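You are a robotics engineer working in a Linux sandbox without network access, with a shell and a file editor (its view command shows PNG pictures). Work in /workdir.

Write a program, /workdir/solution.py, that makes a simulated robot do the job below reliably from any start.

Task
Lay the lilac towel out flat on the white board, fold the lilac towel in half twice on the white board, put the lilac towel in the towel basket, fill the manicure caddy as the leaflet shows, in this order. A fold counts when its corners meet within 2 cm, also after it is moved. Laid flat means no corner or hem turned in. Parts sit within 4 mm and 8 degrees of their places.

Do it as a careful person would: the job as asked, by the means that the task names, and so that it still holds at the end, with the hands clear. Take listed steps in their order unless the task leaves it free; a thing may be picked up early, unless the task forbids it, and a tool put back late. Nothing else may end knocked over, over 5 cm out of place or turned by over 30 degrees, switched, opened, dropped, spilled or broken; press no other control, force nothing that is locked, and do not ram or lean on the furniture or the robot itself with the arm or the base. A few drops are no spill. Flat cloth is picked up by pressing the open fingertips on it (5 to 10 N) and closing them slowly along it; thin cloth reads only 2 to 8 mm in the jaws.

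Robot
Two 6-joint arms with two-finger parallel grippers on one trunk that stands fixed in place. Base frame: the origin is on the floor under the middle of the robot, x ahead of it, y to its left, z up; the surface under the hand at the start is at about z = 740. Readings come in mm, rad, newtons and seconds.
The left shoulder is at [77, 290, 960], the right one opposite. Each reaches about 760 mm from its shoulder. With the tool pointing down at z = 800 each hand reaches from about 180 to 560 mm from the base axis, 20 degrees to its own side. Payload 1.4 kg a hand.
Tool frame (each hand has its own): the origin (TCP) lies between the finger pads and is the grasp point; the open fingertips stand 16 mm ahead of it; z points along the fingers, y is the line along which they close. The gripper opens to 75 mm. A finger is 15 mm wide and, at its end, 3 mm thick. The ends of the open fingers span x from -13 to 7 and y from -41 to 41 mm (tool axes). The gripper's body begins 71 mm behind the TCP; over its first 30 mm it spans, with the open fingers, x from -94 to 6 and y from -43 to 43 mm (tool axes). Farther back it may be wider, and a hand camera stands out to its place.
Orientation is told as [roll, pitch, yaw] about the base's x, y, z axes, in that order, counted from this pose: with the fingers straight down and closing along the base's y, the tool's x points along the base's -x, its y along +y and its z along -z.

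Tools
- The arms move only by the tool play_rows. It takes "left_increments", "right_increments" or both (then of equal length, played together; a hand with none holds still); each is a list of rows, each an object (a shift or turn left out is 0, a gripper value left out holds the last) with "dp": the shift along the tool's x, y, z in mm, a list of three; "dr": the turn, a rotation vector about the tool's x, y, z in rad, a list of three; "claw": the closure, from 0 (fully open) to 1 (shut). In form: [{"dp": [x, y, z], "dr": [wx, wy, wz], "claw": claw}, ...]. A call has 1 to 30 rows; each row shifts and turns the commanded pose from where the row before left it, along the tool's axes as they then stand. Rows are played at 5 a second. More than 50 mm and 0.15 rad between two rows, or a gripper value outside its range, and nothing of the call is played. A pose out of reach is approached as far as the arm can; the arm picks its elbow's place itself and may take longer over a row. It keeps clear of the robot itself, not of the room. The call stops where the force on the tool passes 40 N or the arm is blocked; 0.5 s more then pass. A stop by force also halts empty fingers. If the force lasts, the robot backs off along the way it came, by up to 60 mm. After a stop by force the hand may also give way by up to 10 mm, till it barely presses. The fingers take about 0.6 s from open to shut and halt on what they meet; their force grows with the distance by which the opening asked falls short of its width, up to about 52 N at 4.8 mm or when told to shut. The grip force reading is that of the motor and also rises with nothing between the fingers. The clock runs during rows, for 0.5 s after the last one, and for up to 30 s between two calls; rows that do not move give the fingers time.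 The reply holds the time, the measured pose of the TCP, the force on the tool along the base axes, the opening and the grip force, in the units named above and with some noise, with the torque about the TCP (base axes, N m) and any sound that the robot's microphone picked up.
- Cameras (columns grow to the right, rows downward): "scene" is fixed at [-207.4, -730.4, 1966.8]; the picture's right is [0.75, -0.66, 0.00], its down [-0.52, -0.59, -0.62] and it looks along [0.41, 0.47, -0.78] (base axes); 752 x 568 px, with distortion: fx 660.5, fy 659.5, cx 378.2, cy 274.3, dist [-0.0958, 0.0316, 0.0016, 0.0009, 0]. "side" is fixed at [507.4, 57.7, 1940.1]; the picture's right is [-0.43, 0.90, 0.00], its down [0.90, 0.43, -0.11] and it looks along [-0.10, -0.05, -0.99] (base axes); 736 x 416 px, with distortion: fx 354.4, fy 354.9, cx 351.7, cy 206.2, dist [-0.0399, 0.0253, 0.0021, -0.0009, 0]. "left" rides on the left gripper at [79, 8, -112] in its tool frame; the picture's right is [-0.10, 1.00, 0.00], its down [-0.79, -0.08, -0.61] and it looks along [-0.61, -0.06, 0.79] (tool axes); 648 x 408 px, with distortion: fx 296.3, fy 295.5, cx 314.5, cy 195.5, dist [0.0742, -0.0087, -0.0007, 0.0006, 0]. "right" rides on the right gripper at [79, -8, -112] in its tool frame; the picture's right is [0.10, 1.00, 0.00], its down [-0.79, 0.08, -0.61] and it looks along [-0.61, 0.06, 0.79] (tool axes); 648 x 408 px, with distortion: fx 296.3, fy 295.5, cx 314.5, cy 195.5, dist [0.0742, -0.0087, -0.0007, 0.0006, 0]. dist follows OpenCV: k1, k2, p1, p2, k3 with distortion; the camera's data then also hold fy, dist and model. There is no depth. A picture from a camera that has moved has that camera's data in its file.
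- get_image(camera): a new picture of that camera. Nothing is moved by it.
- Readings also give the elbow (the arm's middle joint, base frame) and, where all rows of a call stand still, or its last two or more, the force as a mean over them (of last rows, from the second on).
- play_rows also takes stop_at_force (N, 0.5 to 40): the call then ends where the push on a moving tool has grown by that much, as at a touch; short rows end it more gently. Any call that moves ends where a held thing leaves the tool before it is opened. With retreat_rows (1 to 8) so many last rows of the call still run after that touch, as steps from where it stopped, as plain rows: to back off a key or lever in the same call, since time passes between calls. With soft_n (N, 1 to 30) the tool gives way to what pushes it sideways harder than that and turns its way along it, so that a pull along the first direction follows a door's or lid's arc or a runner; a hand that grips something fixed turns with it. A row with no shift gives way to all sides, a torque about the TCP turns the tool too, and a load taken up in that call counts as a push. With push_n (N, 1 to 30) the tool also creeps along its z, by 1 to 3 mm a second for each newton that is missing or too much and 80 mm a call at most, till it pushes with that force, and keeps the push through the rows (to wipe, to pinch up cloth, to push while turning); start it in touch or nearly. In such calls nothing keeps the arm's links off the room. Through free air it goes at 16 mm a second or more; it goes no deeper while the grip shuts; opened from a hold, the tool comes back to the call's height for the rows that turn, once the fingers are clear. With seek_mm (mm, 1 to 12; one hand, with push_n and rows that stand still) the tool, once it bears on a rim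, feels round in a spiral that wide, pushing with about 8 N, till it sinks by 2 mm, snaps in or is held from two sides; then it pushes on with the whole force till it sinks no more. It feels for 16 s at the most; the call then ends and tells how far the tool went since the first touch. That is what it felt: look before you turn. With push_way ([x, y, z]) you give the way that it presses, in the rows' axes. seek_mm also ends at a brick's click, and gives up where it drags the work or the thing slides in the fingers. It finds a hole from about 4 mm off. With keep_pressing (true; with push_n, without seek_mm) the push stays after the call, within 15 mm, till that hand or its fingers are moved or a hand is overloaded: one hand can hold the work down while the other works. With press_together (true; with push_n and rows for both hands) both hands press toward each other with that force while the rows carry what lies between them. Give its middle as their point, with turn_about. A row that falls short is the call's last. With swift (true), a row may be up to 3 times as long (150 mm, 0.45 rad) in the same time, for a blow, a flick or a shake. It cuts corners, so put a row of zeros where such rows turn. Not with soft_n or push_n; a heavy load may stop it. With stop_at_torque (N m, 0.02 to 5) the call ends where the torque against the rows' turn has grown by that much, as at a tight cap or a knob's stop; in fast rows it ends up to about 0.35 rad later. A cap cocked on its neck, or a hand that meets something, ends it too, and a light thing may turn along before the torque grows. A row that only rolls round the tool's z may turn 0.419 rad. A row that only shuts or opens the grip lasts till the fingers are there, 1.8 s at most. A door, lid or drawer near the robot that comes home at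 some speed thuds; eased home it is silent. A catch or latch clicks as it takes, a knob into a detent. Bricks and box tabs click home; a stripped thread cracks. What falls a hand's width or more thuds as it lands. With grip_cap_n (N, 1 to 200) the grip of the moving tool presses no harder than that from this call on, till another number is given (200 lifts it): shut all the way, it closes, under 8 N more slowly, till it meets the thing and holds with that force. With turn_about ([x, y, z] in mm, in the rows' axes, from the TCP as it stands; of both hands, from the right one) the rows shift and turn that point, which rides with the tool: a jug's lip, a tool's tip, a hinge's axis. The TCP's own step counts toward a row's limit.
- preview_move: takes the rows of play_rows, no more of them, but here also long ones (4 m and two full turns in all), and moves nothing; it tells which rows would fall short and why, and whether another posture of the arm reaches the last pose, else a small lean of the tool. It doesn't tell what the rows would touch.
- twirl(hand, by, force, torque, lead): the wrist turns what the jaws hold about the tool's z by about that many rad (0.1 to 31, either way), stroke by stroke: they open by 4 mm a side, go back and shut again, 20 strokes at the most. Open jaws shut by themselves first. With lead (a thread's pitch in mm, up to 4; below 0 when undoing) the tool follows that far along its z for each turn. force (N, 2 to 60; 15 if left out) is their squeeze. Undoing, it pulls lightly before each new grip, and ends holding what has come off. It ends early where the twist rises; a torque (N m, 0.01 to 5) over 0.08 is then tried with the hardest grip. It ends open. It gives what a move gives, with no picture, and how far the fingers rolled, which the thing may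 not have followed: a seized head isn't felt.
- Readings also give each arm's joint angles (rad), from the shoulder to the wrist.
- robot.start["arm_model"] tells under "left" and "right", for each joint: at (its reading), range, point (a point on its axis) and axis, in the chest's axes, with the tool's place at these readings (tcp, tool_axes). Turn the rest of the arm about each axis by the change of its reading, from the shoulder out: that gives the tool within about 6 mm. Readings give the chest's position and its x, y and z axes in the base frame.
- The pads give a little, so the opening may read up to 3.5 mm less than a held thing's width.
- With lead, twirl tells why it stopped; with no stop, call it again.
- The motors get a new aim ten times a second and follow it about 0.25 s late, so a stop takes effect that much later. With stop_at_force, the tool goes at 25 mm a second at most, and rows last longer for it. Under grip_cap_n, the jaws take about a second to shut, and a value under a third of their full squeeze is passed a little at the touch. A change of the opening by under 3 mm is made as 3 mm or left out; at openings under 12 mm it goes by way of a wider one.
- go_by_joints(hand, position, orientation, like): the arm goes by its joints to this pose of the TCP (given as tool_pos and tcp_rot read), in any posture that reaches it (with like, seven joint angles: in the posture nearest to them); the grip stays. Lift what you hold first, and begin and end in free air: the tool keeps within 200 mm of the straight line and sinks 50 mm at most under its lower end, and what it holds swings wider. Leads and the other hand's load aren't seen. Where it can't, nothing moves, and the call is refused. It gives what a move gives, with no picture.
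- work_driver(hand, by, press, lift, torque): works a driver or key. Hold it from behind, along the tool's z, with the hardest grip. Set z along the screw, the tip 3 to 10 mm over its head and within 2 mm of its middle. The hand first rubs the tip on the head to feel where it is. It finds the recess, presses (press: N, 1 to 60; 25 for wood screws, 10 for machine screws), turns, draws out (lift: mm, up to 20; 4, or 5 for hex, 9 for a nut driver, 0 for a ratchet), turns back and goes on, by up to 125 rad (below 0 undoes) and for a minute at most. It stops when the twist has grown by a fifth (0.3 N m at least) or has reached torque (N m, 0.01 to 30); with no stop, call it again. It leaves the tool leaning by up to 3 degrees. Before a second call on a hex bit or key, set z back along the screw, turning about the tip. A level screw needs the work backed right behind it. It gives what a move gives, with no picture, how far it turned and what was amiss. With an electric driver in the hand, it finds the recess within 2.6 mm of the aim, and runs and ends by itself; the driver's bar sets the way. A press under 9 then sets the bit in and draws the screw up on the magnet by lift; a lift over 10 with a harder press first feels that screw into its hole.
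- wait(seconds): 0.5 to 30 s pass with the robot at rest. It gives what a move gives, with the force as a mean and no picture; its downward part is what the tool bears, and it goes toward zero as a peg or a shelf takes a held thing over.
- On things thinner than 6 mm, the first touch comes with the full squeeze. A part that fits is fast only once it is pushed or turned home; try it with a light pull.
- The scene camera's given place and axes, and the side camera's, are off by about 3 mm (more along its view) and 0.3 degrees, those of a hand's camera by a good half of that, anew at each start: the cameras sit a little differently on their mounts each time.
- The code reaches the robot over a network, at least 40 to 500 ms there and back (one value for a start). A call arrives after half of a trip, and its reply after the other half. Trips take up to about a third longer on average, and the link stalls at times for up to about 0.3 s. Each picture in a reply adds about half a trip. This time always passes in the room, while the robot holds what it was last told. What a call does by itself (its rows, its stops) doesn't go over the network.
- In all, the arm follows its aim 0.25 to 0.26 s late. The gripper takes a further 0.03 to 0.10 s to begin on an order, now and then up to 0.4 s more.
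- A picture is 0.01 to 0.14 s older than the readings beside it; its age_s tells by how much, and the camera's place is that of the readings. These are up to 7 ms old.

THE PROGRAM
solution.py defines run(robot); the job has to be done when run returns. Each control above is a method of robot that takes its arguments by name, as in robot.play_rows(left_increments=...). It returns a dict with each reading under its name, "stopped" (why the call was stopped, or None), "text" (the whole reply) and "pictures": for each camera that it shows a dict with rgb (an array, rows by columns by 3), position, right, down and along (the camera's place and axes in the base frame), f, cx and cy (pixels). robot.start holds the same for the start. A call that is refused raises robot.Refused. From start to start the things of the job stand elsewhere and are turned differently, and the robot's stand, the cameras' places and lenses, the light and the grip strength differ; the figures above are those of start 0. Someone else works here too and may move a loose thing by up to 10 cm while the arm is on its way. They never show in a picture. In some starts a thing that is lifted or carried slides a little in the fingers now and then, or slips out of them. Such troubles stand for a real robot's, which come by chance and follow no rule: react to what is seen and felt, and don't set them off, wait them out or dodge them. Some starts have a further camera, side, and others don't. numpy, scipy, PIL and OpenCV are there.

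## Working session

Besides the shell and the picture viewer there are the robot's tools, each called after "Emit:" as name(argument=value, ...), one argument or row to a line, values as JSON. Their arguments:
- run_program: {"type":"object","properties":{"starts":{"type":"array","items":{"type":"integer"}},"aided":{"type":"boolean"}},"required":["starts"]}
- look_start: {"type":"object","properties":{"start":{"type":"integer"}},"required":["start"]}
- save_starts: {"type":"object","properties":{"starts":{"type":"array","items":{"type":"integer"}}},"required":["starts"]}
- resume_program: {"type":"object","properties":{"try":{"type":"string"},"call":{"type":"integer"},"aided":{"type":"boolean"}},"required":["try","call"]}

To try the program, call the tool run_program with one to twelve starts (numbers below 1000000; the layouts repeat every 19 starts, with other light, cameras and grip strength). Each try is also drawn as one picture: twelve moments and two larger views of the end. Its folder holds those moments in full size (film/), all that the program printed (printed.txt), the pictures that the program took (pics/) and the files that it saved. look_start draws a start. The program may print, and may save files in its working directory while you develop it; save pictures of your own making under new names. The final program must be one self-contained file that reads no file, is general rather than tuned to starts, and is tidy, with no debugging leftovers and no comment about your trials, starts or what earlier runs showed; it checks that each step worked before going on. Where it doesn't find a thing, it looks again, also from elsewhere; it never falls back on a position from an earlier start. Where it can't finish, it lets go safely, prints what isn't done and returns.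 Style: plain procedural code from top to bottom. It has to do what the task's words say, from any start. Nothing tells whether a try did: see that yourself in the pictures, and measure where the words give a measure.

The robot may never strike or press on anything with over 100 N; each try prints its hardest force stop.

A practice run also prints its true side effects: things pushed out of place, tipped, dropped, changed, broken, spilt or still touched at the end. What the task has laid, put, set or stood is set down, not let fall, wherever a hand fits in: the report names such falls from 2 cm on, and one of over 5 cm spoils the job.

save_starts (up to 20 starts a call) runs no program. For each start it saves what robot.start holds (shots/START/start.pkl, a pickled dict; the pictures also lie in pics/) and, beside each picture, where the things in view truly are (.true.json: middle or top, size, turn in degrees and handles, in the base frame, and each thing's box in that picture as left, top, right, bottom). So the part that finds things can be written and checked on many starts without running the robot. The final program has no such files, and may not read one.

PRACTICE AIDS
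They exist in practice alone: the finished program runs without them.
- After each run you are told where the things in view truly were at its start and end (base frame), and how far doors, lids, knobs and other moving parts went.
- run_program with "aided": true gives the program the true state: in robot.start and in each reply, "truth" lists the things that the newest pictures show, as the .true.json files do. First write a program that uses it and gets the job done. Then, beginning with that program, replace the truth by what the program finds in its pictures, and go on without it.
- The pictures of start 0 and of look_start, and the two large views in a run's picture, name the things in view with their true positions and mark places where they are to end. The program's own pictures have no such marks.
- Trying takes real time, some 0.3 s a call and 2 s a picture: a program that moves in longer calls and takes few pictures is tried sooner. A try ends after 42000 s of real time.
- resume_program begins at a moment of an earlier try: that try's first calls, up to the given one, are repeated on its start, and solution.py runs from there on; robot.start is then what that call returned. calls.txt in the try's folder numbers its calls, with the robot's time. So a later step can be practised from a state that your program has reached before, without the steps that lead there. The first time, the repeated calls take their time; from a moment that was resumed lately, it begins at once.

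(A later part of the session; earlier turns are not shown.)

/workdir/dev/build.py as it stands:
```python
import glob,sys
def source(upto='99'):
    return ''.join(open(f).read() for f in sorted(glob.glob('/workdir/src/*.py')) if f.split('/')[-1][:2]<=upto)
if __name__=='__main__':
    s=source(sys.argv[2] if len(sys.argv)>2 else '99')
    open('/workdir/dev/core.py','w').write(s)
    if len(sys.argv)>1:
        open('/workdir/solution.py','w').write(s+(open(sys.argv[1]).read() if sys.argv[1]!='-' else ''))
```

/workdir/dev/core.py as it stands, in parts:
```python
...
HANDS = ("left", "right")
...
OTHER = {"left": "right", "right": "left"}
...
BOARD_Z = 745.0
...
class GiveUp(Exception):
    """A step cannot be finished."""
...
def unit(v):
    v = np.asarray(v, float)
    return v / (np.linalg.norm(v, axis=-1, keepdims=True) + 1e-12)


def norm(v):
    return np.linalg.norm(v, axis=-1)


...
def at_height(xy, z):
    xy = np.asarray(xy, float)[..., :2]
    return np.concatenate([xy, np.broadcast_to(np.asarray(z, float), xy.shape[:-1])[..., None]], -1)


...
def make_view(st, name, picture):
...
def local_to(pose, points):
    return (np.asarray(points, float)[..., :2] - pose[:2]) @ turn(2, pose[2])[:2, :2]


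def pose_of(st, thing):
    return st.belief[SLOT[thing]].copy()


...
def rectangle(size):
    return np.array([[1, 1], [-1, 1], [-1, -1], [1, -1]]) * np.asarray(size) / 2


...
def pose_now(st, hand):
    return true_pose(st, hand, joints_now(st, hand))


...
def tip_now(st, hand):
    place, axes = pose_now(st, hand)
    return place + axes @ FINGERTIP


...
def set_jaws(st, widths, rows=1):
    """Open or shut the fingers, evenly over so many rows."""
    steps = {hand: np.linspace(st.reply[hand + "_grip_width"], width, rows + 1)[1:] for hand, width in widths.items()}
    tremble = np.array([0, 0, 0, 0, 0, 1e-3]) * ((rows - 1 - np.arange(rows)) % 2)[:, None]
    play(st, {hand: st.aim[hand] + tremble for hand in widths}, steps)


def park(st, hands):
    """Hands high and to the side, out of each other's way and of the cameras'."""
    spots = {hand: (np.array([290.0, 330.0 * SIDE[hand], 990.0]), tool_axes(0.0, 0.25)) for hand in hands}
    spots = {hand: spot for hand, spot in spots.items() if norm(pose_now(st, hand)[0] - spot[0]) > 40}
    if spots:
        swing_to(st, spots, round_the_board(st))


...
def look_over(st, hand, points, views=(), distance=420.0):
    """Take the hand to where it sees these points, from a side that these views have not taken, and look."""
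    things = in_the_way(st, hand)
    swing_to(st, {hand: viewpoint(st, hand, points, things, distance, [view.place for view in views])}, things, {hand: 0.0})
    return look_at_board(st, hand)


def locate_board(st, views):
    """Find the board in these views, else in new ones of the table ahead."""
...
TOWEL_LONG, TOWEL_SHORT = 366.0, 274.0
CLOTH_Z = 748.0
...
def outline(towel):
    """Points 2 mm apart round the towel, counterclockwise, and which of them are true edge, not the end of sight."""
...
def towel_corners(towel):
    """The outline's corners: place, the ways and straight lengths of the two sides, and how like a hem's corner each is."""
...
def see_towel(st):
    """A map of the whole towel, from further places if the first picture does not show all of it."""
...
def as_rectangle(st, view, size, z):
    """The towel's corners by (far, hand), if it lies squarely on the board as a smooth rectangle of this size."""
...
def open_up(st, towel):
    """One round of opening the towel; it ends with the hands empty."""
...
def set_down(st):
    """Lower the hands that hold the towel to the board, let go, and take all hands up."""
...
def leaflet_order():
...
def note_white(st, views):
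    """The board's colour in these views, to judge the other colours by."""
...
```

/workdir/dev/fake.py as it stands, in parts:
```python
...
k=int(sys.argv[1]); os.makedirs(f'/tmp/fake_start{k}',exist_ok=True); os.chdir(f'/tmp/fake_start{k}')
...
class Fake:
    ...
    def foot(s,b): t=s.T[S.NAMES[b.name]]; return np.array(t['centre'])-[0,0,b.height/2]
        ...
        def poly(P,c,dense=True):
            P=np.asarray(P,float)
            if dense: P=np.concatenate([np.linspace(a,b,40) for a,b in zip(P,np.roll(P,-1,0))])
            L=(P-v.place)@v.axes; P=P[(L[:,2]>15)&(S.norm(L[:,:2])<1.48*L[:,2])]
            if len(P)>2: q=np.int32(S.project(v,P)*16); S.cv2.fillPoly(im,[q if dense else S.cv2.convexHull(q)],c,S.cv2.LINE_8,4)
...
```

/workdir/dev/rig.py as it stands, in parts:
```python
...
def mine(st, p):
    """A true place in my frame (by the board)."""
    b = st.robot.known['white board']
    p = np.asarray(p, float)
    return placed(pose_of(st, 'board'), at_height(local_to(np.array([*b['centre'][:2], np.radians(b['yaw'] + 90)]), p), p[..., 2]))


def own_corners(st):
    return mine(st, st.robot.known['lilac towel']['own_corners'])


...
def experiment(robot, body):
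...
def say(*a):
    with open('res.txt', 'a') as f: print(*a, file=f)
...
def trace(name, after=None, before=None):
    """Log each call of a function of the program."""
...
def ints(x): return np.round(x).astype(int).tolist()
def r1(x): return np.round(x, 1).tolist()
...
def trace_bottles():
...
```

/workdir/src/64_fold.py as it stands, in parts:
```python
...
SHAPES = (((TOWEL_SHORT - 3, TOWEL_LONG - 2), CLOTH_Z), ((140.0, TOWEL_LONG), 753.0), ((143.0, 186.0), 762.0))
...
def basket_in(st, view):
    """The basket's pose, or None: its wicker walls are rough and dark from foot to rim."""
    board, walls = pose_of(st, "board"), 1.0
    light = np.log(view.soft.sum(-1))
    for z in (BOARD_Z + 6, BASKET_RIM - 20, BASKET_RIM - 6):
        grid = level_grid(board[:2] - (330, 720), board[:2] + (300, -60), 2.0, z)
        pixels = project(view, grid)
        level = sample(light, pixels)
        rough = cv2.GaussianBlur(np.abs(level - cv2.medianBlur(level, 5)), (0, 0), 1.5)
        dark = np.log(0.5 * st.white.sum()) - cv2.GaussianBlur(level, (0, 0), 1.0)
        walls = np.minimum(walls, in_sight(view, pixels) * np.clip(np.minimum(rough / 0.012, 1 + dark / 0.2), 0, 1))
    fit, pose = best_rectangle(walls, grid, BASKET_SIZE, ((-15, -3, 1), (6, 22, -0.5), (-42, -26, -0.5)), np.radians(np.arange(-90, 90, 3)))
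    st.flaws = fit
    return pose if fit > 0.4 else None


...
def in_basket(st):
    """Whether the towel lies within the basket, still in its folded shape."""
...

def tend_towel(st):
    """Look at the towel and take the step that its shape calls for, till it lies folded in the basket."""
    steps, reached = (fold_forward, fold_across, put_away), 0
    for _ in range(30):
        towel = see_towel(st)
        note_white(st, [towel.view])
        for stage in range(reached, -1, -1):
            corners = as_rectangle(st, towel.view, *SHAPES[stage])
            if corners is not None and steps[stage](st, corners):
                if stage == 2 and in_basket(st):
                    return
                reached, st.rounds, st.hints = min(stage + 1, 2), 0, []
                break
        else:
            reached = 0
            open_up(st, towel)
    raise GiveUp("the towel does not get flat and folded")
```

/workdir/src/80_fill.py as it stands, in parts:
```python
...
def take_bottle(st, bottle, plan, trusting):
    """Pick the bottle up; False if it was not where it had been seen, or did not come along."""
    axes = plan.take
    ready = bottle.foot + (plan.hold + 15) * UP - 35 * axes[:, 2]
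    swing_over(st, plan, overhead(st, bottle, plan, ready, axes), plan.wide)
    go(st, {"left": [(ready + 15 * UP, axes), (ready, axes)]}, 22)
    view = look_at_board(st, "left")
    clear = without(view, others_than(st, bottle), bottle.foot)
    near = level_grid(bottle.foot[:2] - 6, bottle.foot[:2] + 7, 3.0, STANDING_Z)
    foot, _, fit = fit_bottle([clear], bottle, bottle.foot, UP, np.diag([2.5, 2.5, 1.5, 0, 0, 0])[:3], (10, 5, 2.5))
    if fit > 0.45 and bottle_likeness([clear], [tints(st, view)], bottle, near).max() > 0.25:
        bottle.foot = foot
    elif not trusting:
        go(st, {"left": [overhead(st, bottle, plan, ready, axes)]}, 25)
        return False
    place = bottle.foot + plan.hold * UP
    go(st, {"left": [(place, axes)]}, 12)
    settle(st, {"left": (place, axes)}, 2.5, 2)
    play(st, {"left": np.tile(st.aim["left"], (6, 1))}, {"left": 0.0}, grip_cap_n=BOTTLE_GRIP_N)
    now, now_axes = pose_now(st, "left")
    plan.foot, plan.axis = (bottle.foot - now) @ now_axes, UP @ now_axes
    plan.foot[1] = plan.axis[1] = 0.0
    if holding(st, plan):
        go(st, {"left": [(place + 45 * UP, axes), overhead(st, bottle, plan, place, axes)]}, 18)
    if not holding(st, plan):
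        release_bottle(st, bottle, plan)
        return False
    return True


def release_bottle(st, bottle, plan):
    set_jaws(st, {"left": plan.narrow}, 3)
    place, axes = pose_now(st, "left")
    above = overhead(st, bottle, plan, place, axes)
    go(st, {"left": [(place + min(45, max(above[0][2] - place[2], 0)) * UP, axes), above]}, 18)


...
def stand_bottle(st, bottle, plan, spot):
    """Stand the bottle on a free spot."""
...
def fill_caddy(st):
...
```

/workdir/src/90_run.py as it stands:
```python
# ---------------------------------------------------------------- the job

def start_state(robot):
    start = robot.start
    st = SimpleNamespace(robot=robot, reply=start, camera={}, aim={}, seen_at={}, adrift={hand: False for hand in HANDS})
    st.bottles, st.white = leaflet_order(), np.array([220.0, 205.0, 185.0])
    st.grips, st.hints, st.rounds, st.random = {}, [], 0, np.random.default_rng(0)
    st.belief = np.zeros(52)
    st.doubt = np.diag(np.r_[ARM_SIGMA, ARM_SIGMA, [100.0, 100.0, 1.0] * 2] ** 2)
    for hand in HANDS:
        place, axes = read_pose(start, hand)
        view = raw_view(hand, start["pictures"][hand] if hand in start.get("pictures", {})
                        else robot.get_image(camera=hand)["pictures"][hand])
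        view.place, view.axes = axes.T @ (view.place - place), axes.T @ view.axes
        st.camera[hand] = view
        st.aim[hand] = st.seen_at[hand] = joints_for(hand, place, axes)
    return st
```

```bash
cd /workdir; python3 - <<'E'
s=open('src/64_fold.py').read()
s=s.replace("return pose if fit > 0.4 else None","return pose if fit > 0.33 else None")
old=s[s.index('def tend_towel'):]
new='''def shape_of(st, towel, reached):
    """The towel's stage and corners, or None. Where its area fits a stage but its outline does not, look again, closer."""
    views = [towel.view]
    for hand in ("left", None):
        for stage in range(reached, -1, -1):
            corners = as_rectangle(st, views[-1], *SHAPES[stage])
            if corners is not None:
                return stage, corners
        if hand and (reached > 0 or towel.area > 0.95 * TOWEL_LONG * TOWEL_SHORT):
            edge = outline(towel)[0][::8]
            points = at_height(edge + 45 * unit(edge - edge.mean(0)), CLOTH_Z)
            hand = "left" if edge[:, 1].mean() > -40 else "right"
            park(st, [OTHER[hand]])
            views.append(look_over(st, hand, points, [], 360.0))
    return None


def tend_towel(st):
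    """Look at the towel and take the step that its shape calls for, till it lies folded in the basket."""
    steps, reached = (fold_forward, fold_across, put_away), 0
    for _ in range(30):
        towel = see_towel(st)
        note_white(st, [towel.view])
        stage, corners = shape_of(st, towel, reached) or (None, None)
        if corners is not None and steps[stage](st, corners):
            if stage == 2 and in_basket(st):
                return
            reached, st.rounds, st.hints = min(stage + 1, 2), 0, []
        else:
            reached = 0
            open_up(st, towel)
    raise GiveUp("the towel does not get flat and folded")


'''
open('src/64_fold.py','w').write(s.replace(old,new))
s=open('src/90_run.py').read()
s=s.rstrip()+'''


def let_go_safely(st):
    """Put down whatever the hands hold and take them out of the way."""
    try:
        set_down(st)
        if st.in_hand is not None:
            bottle, plan = st.in_hand
            plan.put = plan.take
            stand_bottle(st, bottle, plan, bottle.foot)
        park(st, HANDS)
    except (GiveUp, st.robot.Refused) as trouble:
        print("The hands could not be cleared:", trouble)


def run(robot):
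    st = start_state(robot)
    undone = ["flatten, fold and put away the towel", "fill the manicure caddy"]
    try:
        locate_board(st, [make_view(st, name, picture) for name, picture in robot.start["pictures"].items()])
        for step in (tend_towel, fill_caddy):
            step(st)
            park(st, HANDS)
            undone.pop(0)
        print("The towel lies folded in its basket and the caddy is filled.")
    except (GiveUp, robot.Refused) as trouble:
        print(f"Stopped: {trouble}. Not done: {'; '.join(undone)}.")
        let_go_safely(st)
'''
s=s.replace("st.bottles, st.white = leaflet_order(), np.array([220.0, 205.0, 185.0])","st.bottles, st.in_hand, st.white = leaflet_order(), None, np.array([220.0, 205.0, 185.0])")
open('src/90_run.py','w').write(s)
s=open('src/80_fill.py').read()
s=s.replace("""    plan.foot[1] = plan.axis[1] = 0.0
""","""    plan.foot[1] = plan.axis[1] = 0.0
    st.in_hand = bottle, plan
""")
s=s.replace("""    set_jaws(st, {"left": plan.narrow}, 3)
    place, axes""","""    set_jaws(st, {"left": plan.narrow}, 3)
    st.in_hand = None
    place, axes""")
open('src/80_fill.py','w').write(s)
E
cat >> dev/rig.py <<'E'


def towel_truth(st): return st.robot.known.get('lilac towel', {})
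def near_true(st, p):
    d = norm(own_corners(st)[:, :2] - np.asarray(p)[:2]); return '%d:%d' % (d.argmin(), d.min())
def in_tool(st, h):
    p, R = pose_now(st, h); c = (own_corners(st) - p) @ R; k = norm(c).argmin()
    return '%s w%.1f c%d%s' % (h[0], st.reply[h + '_grip_width'], k, ints(c[k]))
def on_board(st): return [ints(at_height(local_to(pose_of(st, 'board'), c), c[2] - BOARD_Z)) for c in own_corners(st)]
def gaps(st):
    c = own_corners(st); d = norm(c[:, None, :2] - c[None, :, :2]); e = norm(c[:, None] - c[None])
    return 'pairs %s spread %d (3d %d)' % (sorted(ints(np.sort(d, 1)[:, 1])), d.max(), e.max())
def flaws(st): return {k: round(float(v), 1) for k, v in st.flaws.items() if v >= 0.9} if isinstance(getattr(st, 'flaws', 0), dict) else ''


class Late(Exception): pass


def trace_cloth(limit=1e9):
    def seen(st, r):
        return 'open %s area %.2f' % (towel_truth(st).get('lies_open'), r.area / 100300), ['%.2f@%s' % (c.like, near_true(st, c.place)) for c in towel_corners(r) if c.like > 0.1]
    inner = globals()['see_towel']
    def limited(st):
        if st.reply['t'] - st.robot.start['t'] > limit: raise Late()
        return inner(st)
    globals()['see_towel'] = limited
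    trace('see_towel', seen)
    trace('shape_of', lambda st, r, towel, reached: (r and r[0], flaws(st), on_board(st)) if r or reached or towel.area > 90000 else 'quiet')
    trace('open_up', lambda st, r, t: 'quiet')
    trace('pinch', lambda st, r, grips, *a: (r, ['%s sure %.2f slant %.1f' % (in_tool(st, h), getattr(g, 'sure', 1), getattr(g, 'slant', 0)) for h, g in grips.items()]))
    trace('draw_out', lambda st, r, h: (r, in_tool(st, h)))
    trace('second_corner', lambda st, r, h: r and '%.2f@%s' % (r.sure, near_true(st, r.edge)))
    trace('spread_out', lambda st, r: (r, 'span %d' % norm(tip_now(st, 'left') - tip_now(st, 'right')), [in_tool(st, h) for h in HANDS]))
    trace('lay_back', lambda st, r: '')
    trace('fold_over', lambda st, r, *a: (r, [in_tool(st, h) for h in st.grips], gaps(st)))
    for name in ('fold_forward', 'fold_across', 'put_away'): trace(name, lambda st, r, c: (r, gaps(st), on_board(st)))
    trace('find_basket', lambda st, r: ('fit %.2f' % st.flaws, r1(r[0][:2] - mine(st, st.robot.known['towel basket']['centre'])[:2])))
    trace('in_basket', lambda st, r: (r, st.flaws, gaps(st), ints(own_corners(st)[:, 2])))
    trace('tend_towel', lambda st, r: 'TOWEL DONE')
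E
cat > dev/e7.py <<'E'
trace_bottles(); trace_cloth(430)
def body(st):
    locate_board(st,[make_view(st,n,p) for n,p in st.robot.start['pictures'].items()])
    try: tend_towel(st)
    except (Late, GiveUp) as e: say('cloth stopped', repr(e)); return
    park(st,HANDS)
    if st.reply['t']<260: fill_caddy(st); park(st,HANDS)
def run(robot): experiment(robot,body)
E
cat dev/mk.sh; cat dev/fake.py | head -80; sh dev/mk.sh dev/e7.py; python3 dev/build.py
```

```text
#!/bin/bash
# mk.sh experiment.py : solution.py = src + rig + experiment
cd /workdir; cat dev/rig.py "$@" > /tmp/extra.py; python3 dev/build.py /tmp/extra.py; python3 -m py_compile solution.py
# kinematic stand-in robot to catch coding errors: python3 dev/fake.py START
import sys,pickle,os,json,importlib.util,numpy as np
sys.path.insert(0,'/workdir/dev')
k=int(sys.argv[1]); os.makedirs(f'/tmp/fake_start{k}',exist_ok=True); os.chdir(f'/tmp/fake_start{k}')
spec=importlib.util.spec_from_file_location('sol','/workdir/solution.py'); S=importlib.util.module_from_spec(spec); spec.loader.exec_module(S)
class Fake:
    class Refused(Exception): pass
    def __init__(s):
        s.start=pickle.load(open(f'/workdir/shots/{k}/start.pkl','rb')); T={}
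        for c in ('side','scene','left','right'):
            for t in json.load(open(f'/workdir/shots/{k}/pics/000_{c}.true.json'))['things']:
                if 'centre' in t: T[t['name']]=t
        if os.environ.get('FLAT'):
            b=T['white board']['centre']; T['lilac towel'].update(lies_open=1.0,centre=[b[0],b[1],748],own_corners=[[b[0]+x,b[1]+y,748] for x,y in ((-140,180),(-140,-180),(140,-180),(140,180))])
        s.T=T; s.held=None; s.B=S.leaflet_order(); s.start['truth']=list(T.values()); s.r={a:b for a,b in s.start.items() if a!='pictures'}; s.r['stopped']=None; s.r['text']=''
        s.start['pictures']={n:dict(p) for n,p in s.start['pictures'].items()}
        s.pose={h:S.read_pose(s.start,h) for h in S.HANDS}; s.seat={}
        for h in S.HANDS:
            v=S.raw_view(h,s.start['pictures'][h]); p,R=s.pose[h]; s.seat[h]=(R.T@(v.place-p),R.T@v.axes)
        for n,p in s.start['pictures'].items(): p['rgb']=s.render(S.raw_view(n,p))
    def play_rows(s,left_increments=None,right_increments=None,**kw):
        s.r=dict(s.r)
        for h,rows in (('left',left_increments),('right',right_increments)):
            if not rows: continue
            assert len(rows)<=30
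            p,R=s.pose[h]
            for row in rows:
                assert S.norm(row.get('dp',[0,0,0]))<=50 and S.norm(row.get('dr',[0,0,0]))<=0.15,row
                p=p+R@row.get('dp',[0,0,0]); R=R@S.rot_of(row.get('dr',[0,0,0]))
                if 'claw' in row: s.r[h+'_grip_width']=s.jaws(h,p,R,75*(1-row['claw']))
                if s.held and h=='left':
                    b,off,w=s.held; f=p+R@off; s.T[S.NAMES[b.name]]['centre']=(np.r_[f[:2],max(f[2],743)]+[0,0,b.height/2]).tolist(); s.axis=R@s.ax
            s.pose[h]=(p,R); s.r[h+'_tool_pos']=p.tolist(); s.r[h+'_tcp_rot']=S.Rotation.from_matrix(R@S.tool_axes(0,0).T).as_euler('xyz').tolist(); n=len(rows)
        s.r['t']+=n*0.2+0.7; s.r['truth']=list(s.T.values())
        return s.r
    def foot(s,b): t=s.T[S.NAMES[b.name]]; return np.array(t['centre'])-[0,0,b.height/2]
    def jaws(s,h,p,R,w):
        if h!='left': return max(2,w)
        if s.held:
            if w<=s.held[2]: return s.held[2]
            t=s.T[S.NAMES[s.held[0].name]]; t['centre'][2]=(748 if t['centre'][1]>s.T['white board']['centre'][1]+230 else 745)+s.held[0].height/2; s.held=None
        for b in s.B:
            f=s.foot(b); th=2*(b.cap if p[2]-f[2]>b.neck else b.radius)
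            if S.norm((p-f)[:2])<8 and p[2]-f[2]<b.height and w<th: s.held=(b,(f-p)@R,th); s.ax=S.UP@R; return th
        return max(2,w)
    def render(s,v):
        W=np.array([220.,205,185]); col=lambda n: tuple(map(float,W*np.exp(S.TINTS[n][2]-(S.TINTS[n][0]+S.TINTS[n][1])/3+np.array([S.TINTS[n][0],0,S.TINTS[n][1]]))))
        im=np.zeros(v.rgb.shape,np.uint8); im[:]=(190,140,85)
        def poly(P,c,dense=True):
            P=np.asarray(P,float)
            if dense: P=np.concatenate([np.linspace(a,b,40) for a,b in zip(P,np.roll(P,-1,0))])
            L=(P-v.place)@v.axes; P=P[(L[:,2]>15)&(S.norm(L[:,:2])<1.48*L[:,2])]
            if len(P)>2: q=np.int32(S.project(v,P)*16); S.cv2.fillPoly(im,[q if dense else S.cv2.convexHull(q)],c,S.cv2.LINE_8,4)
        pose=lambda t,d=0: [*t['centre'][:2],np.radians(t['yaw']+d)]
        poly(S.placed(pose(s.T['white board'],90),S.at_height(S.rectangle(S.BOARD_SIZE),745)),tuple(W))
        poly(s.T['lilac towel'].get('shape',s.T['lilac towel']['own_corners']),(170,125,175))
        k=s.T['towel basket']; kp=[*k['centre'][:2],np.radians((k['yaw']+45)%90-45)]
        poly(S.placed(kp,S.at_height(S.rectangle((280,240)),784)),(70,45,30)); poly(S.placed(kp,S.at_height(S.rectangle((248,208)),745)),(170,135,90))
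        c=pose(s.T['manicure caddy']); poly(S.placed(c,S.at_height(S.rectangle(S.CADDY_SIZE),766)),col('wood'))
        for b in s.B: poly(S.placed(c,S.at_height(b.socket,766)+S.ring(32)*(b.radius+1.2)),col(b.tint),False)
        for b in sorted(s.B,key=lambda b:-S.norm((s.foot(b)-v.place)[:2])):
            f=s.foot(b); ax=s.axis if s.held and s.held[0] is b else S.UP
            for (r,lo,hi),t in zip(b.tiers,(b.tint,b.cap_tint)):
                if f[2]>746 and not s.held or (s.held and s.held[0] is not b and f[2]>746): lo=max(lo,18)
                poly(np.concatenate([f+S.ring(32)*r+z*ax for z in (lo,hi)]),tuple(0.85*x for x in col(t)) if lo<30 else col(t),False)
        return im
    def preview_move(s,**k): return dict(text='')
    def go_by_joints(s,**k): return s.r
    def wait(s,seconds): return s.r
    def get_image(s,camera):
        P=dict(s.start['pictures'][camera])
        if camera in S.HANDS:
            p,R=s.pose[camera]; A=R@s.seat[camera][1]; P.update(position=p+R@s.seat[camera][0],right=A[:,0],down=A[:,1],along=A[:,2],rgb=P['rgb'])
        P['rgb']=s.render(S.raw_view(camera,P))
        return dict(pictures={camera:P},stopped=None,text='',truth=list(s.T.values()))
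_ss=S.start_state
def ss(r):
    st=_ss(r)
    if os.environ.get('NOBOARD') and hasattr(r,'known'):
        b=r.known['white board']; S.set_pose(st,'board',[*b['centre'][:2],np.radians(b['yaw']+90)],10)
```

```bash
cd /workdir; tail -n +81 dev/fake.py; python3 - <<'E'
s=open('/workdir/dev/fake.py').read()
s=s.replace("_ss=S.start_state","""_lg=S.let_go; STAGE=[0]
def lg(st,*a,**k):
    _lg(st,*a,**k)
    if os.environ.get('FLAT'):
        F=st.robot.robot; t=F.T['lilac towel']; STAGE[0]+=1; b=F.T['white board']['centre']; x1=b[0]+max(500-b[0],-24)
        if STAGE[0]==1: t['own_corners']=[[x1-x,b[1]+y,753] for x,y in ((140,183),(140,-183),(0,-183),(0,183))]
        if STAGE[0]==2: t['own_corners']=[[x1-x,b[1]+y,762] for x,y in ((143,3),(143,-183),(0,-183),(0,3))]
        if STAGE[0]==3: k=F.T['towel basket']['centre']; t['own_corners']=[[k[0]+x,k[1]+y,762] for x,y in S.rectangle((186,143))]
S.let_go=lg
_ss=S.start_state""")
s=s.replace("""        poly(s.T['lilac towel'].get('shape',s.T['lilac towel']['own_corners']),(170,125,175))
""","")
s=s.replace("""(170,135,90))
""","""(170,135,90))
        im=np.where((im==(70,45,30)).all(-1,keepdims=True),im*np.random.default_rng(0).uniform(0.2,1.8,im.shape[:2]+(1,)),im).astype(np.uint8)
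        poly(s.T['lilac towel'].get('shape',s.T['lilac towel']['own_corners']),(170,125,175))
""")
open('/workdir/dev/fake.py','w').write(s)
E
for k in 3 6; do rm -f /tmp/fake_start$k/res.txt; done; (time RUN=13 FLAT=1 timeout 500 python3 dev/fake.py 3) 2>&1 | tail -5 & (time RUN=13 timeout 500 python3 dev/fake.py 6) 2>&1 | tail -5; wait; cut -c1-220 /tmp/fake_start3/res.txt | head -40; echo; cut -c1-220 /tmp/fake_start6/res.txt | head -30; tail -8 /tmp/fake_start6/res.txt | cut -c1-200
```

```text
    return st
S.start_state=ss
if os.path.exists('res.txt'): os.remove('res.txt')
S.run(Fake())

real	0m7.796s
user	0m7.415s
sys	0m0.210s

real	0m54.371s
user	0m52.330s
sys	0m2.004s
locate_board #0-0 t=0+0 [-1.6, -0.0]
  see_towel #0-3 t=0+5 ('open 1.0 area 0.99', ['1.00@1:2', '1.00@2:2', '0.95@3:4', '1.00@0:2'])
  shape_of #3-3 t=5+0 (0, {}, [[-140, 180, 3], [-140, -180, 3], [140, -180, 3], [140, 180, 3]])
    pinch #3-12 t=5+16 (True, ['l w2.0 c0[21, -20, 25] sure 1.00 slant 0.0', 'r w2.0 c1[-10, -13, 33] sure 1.00 slant 0.0'])
    fold_over #12-20 t=21+11 (True, ['l w2.0 c0[33, -79, 24]', 'r w2.0 c1[-7, -79, 27]'], 'pairs [280, 280, 280, 280] spread 456 (3d 456)')
  fold_forward #3-22 t=5+31 (True, 'pairs [140, 140, 140, 140] spread 391 (3d 391)', [[-164, 183, 8], [-164, -183, 8], [-24, -183, 8], [-24, 183, 8]])
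  see_towel #22-25 t=36+9 ('open 1.0 area 0.51', ['1.00@1:4', '0.98@2:3', '1.00@3:2', '1.00@0:3'])
  shape_of #25-25 t=46+0 (1, {'off': 0.9}, [[-164, 183, 8], [-164, -183, 8], [-24, -183, 8], [-24, 183, 8]])
    pinch #25-34 t=46+17 (True, ['l w2.0 c0[68, 35, 3] sure 1.00 slant 0.0'])
    fold_over #34-40 t=63+11 (True, ['l w2.0 c1[78, -118, 51]'], 'pairs [140, 140, 140, 140] spread 391 (3d 391)')
  fold_across #25-42 t=46+33 (True, 'pairs [143, 143, 143, 143] spread 234 (3d 234)', [[-167, 3, 17], [-167, -183, 17], [-24, -183, 17], [-24, 3, 17]])
  see_towel #42-45 t=79+7 ('open 1.0 area 0.28', ['1.00@1:8', '1.00@2:8', '0.96@3:12', '1.00@0:10'])
  shape_of #45-45 t=86+0 (2, {'off': 0.9}, [[-167, 3, 17], [-167, -183, 17], [-24, -183, 17], [-24, 3, 17]])
    find_basket #45-47 t=86+2 ('fit 0.98', [-0.9, 2.1])
    pinch #47-55 t=88+16 (True, ['r w2.0 c1[65, -36, 1] sure 1.00 slant 0.0'])
  put_away #45-60 t=86+37 (True, 'pairs [143, 143, 143, 143] spread 234 (3d 234)', [[45, -294, 17], [-141, -294, 17], [-141, -438, 17], [45, -437, 17]])
    find_basket #60-62 t=122+3 ('fit 1.00', [-0.8, 0.1])
  in_basket #60-62 t=122+3 (np.True_, (array([142.9, 183. ]), array([95.7, 76.7])), 'pairs [143, 143, 143, 143] spread 234 (3d 234)', [762, 762, 762, 762])
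tend_towel #0-62 t=0+125 TOWEL DONE
  survey_kit #63-71 t=130+13 ([0.1, -2.0], [1, 1, 1, 0, 1, 1, 1])
    take_bottle remover #71-78 t=144+13 (True, 'hold', 50, 'lean 0.60 tilt 0.2', 40.0, 0.1)
      look_with_bottle remover #79-80 t=160+0 (True, 'mid', [-90.2, -28.4, 77.8], 'true', ([-88.7, -27.6, 77.3], 0))
      look_with_bottle remover #81-82 t=163+0 (True, 'mid', [-0.6, -1.0, 19.7], 'true', ([8.7, 2.4, 19.8], 0))
      > release_bottle remover ([-4.1, -0.9, -31.5], ([-5.7, -1.4, -23.0], 0))
    seat_bottle remover #78-87 t=157+19 (True, ([-5.7, -1.4, -18.0], 0))
  fill_socket remover #71-87 t=144+32 
    take_bottle cuticle oil #87-94 t=176+13 (True, 'hold', 73, 'lean 0.60 tilt 0.2', 17.2, 0.1)
      look_with_bottle cuticle oil #95-96 t=191+0 (True, 'mid', [-117.9, -29.0, 77.4], 'true', ([-116.9, -28.8, 76.5], 0))
      look_with_bottle cuticle oil #97-98 t=194+0 (True, 'mid', [-1.2, -0.9, 19.6], 'true', ([9.1, 1.7, 18.7], 0))
      > release_bottle cuticle oil ([-4.3, -0.4, -31.5], ([-4.9, -0.3, -23.0], 0))
    seat_bottle cuticle oil #94-103 t=188+18 (True, ([-4.9, -0.3, -18.0], 0))
  fill_socket cuticle oil #87-103 t=176+31 
    take_bottle hand cream #103-110 t=207+13 (True, 'hold', 45, 'lean 0.80 tilt 0.2', 46.0, 0.1)
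      look_with_bottle hand cream #111-112 t=222+0 (True, 'mid', [-87.8, -94.8, 76.7], 'true', ([-86.9, -94.0, 76.9], 0))
      look_with_bottle hand cream #113-114 t=227+0 (True, 'mid', [1.0, -1.1, 22.0], 'true', ([6.1, 3.9, 21.2], 0))
      > release_bottle hand cream ([-3.8, 0.6, -32.0], ([-3.8, 0.8, -23.0], 0))
    seat_bottle hand cream #110-119 t=220+20 (True, ([-3.8, 0.8, -18.0], 0))
  fill_socket hand cream #103-119 t=207+32 
    take_bottle base coat #119-127 t=239+14 (True, 'hold', 62, 'lean 0.40 tilt 0.2', 15.4, 0.1)
      look_with_bottle base coat #128-129 t=256+0 (True, 'mid', [-58.0, -3.3, 81.5], 'true', ([-57.2, -3.7, 80.2], 0))

locate_board #0-0 t=0+0 [0.2, 1.0]
  see_towel #0-3 t=0+5 ('open 0.31 area 0.15', ['0.72@1:1', '0.20@2:3', '0.22@3:2', '0.59@0:2'])
    pinch #3-12 t=5+18 (True, ['l w2.0 c1[-28, -18, 29] sure 0.72 slant 1.6'])
    draw_out left #12-15 t=23+17 (True, 'l w2.0 c3[107, 86, 70]')
    second_corner right #15-17 t=40+4 0.74@1:21
    pinch #17-25 t=44+14 (True, ['r w2.0 c1[15, 20, 28] sure 0.74 slant 1.6'])
    spread_out #25-38 t=58+36 (True, 'span 395', ['l w2.0 c3[-87, 57, 37]', 'r w2.0 c2[18, 163, 7]'])
  see_towel #40-43 t=97+8 ('open 0.31 area 0.15', ['0.72@1:1', '0.20@2:3', '0.21@3:3', '0.67@0:1'])
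    pinch #43-52 t=106+18 (True, ['l w2.0 c1[-27, -18, 29] sure 0.72 slant 1.6'])
    draw_out left #52-55 t=123+17 (True, 'l w2.0 c3[107, 86, 70]')
    second_corner right #55-57 t=140+4 0.68@1:20
    pinch #57-65 t=144+14 (True, ['r w2.0 c1[15, 19, 28] sure 0.68 slant 1.6'])
    spread_out #65-78 t=158+35 (True, 'span 396', ['l w2.0 c3[-87, 57, 37]', 'r w2.0 c2[18, 163, 7]'])
  see_towel #80-83 t=198+8 ('open 0.31 area 0.15', ['0.19@2:3', '0.22@3:2', '0.63@0:1', '0.64@1:1'])
    pinch #83-92 t=206+18 (True, ['l w2.0 c1[-28, -18, 29] sure 0.64 slant 1.6'])
    draw_out left #92-95 t=223+17 (True, 'l w2.0 c3[107, 86, 70]')
    second_corner right #95-97 t=241+4 0.68@1:20
    pinch #97-105 t=244+14 (True, ['r w2.0 c1[15, 19, 28] sure 0.68 slant 1.6'])
    spread_out #105-118 t=258+35 (True, 'span 396', ['l w2.0 c3[-87, 57, 37]', 'r w2.0 c2[18, 163, 7]'])
  see_towel #120-123 t=298+8 ('open 0.31 area 0.15', ['0.62@1:1', '0.18@2:2', '0.22@3:2', '0.57@0:2'])
    pinch #123-132 t=306+17 (True, ['l w2.0 c0[15, 18, 27] sure 0.57 slant 1.6'])
    draw_out left #132-134 t=323+11 (True, 'l w2.0 c3[40, -128, 78]')
    second_corner right #134-136 t=333+4 0.65@1:20
    pinch #136-144 t=337+14 (True, ['r w2.0 c1[16, 19, 28] sure 0.65 slant 1.6'])
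    spread_out #144-156 t=351+30 (True, 'span 420', ['l w2.0 c3[-127, -10, 38]', 'r w2.0 c2[43, 160, 1]'])
  see_towel #158-161 t=385+7 ('open 0.31 area 0.15', ['0.59@1:0', '0.16@2:2', '0.21@3:2', '0.58@0:2'])
    pinch #161-170 t=392+17 (True, ['l w2.0 c0[16, 19, 27] sure 0.58 slant 1.6'])
    draw_out left #170-172 t=409+11 (True, 'l w2.0 c3[40, -128, 78]')
    second_corner right #172-174 t=420+4 0.78@1:21
    pinch #174-182 t=424+14 (True, ['r w2.0 c1[16, 19, 28] sure 0.78 slant 1.6'])
    spread_out #144-156 t=351+30 (True, 'span 420', ['l w2.0 c3[-127, -10, 38]', 'r w2.0 c2[43, 160, 1]'])
  see_towel #158-161 t=385+7 ('open 0.31 area 0.15', ['0.59@1:0', '0.16@2:2', '0.21@3:2', '0.58@0:2'])
    pinch #161-170 t=392+17 (True, ['l w2.0 c0[16, 19, 27] sure 0.58 slant 1.6'])
    draw_out left #170-172 t=409+11 (True, 'l w2.0 c3[40, -128, 78]')
    second_corner right #172-174 t=420+4 0.78@1:21
    pinch #174-182 t=424+14 (True, ['r w2.0 c1[16, 19, 28] sure 0.78 slant 1.6'])
    spread_out #182-194 t=438+30 (True, 'span 420', ['l w2.0 c3[-128, -9, 34]', 'r w2.0 c2[43, 160, 1]'])
cloth stopped Late()
```

```bash
cd /workdir; sed -i "s/trace_cloth(430)/trace_cloth(350)/; s/if st.reply\['t'\]<260/if st.reply['t']<0/" dev/e7.py; sh dev/mk.sh dev/e7.py
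```

```text
(no output)
```

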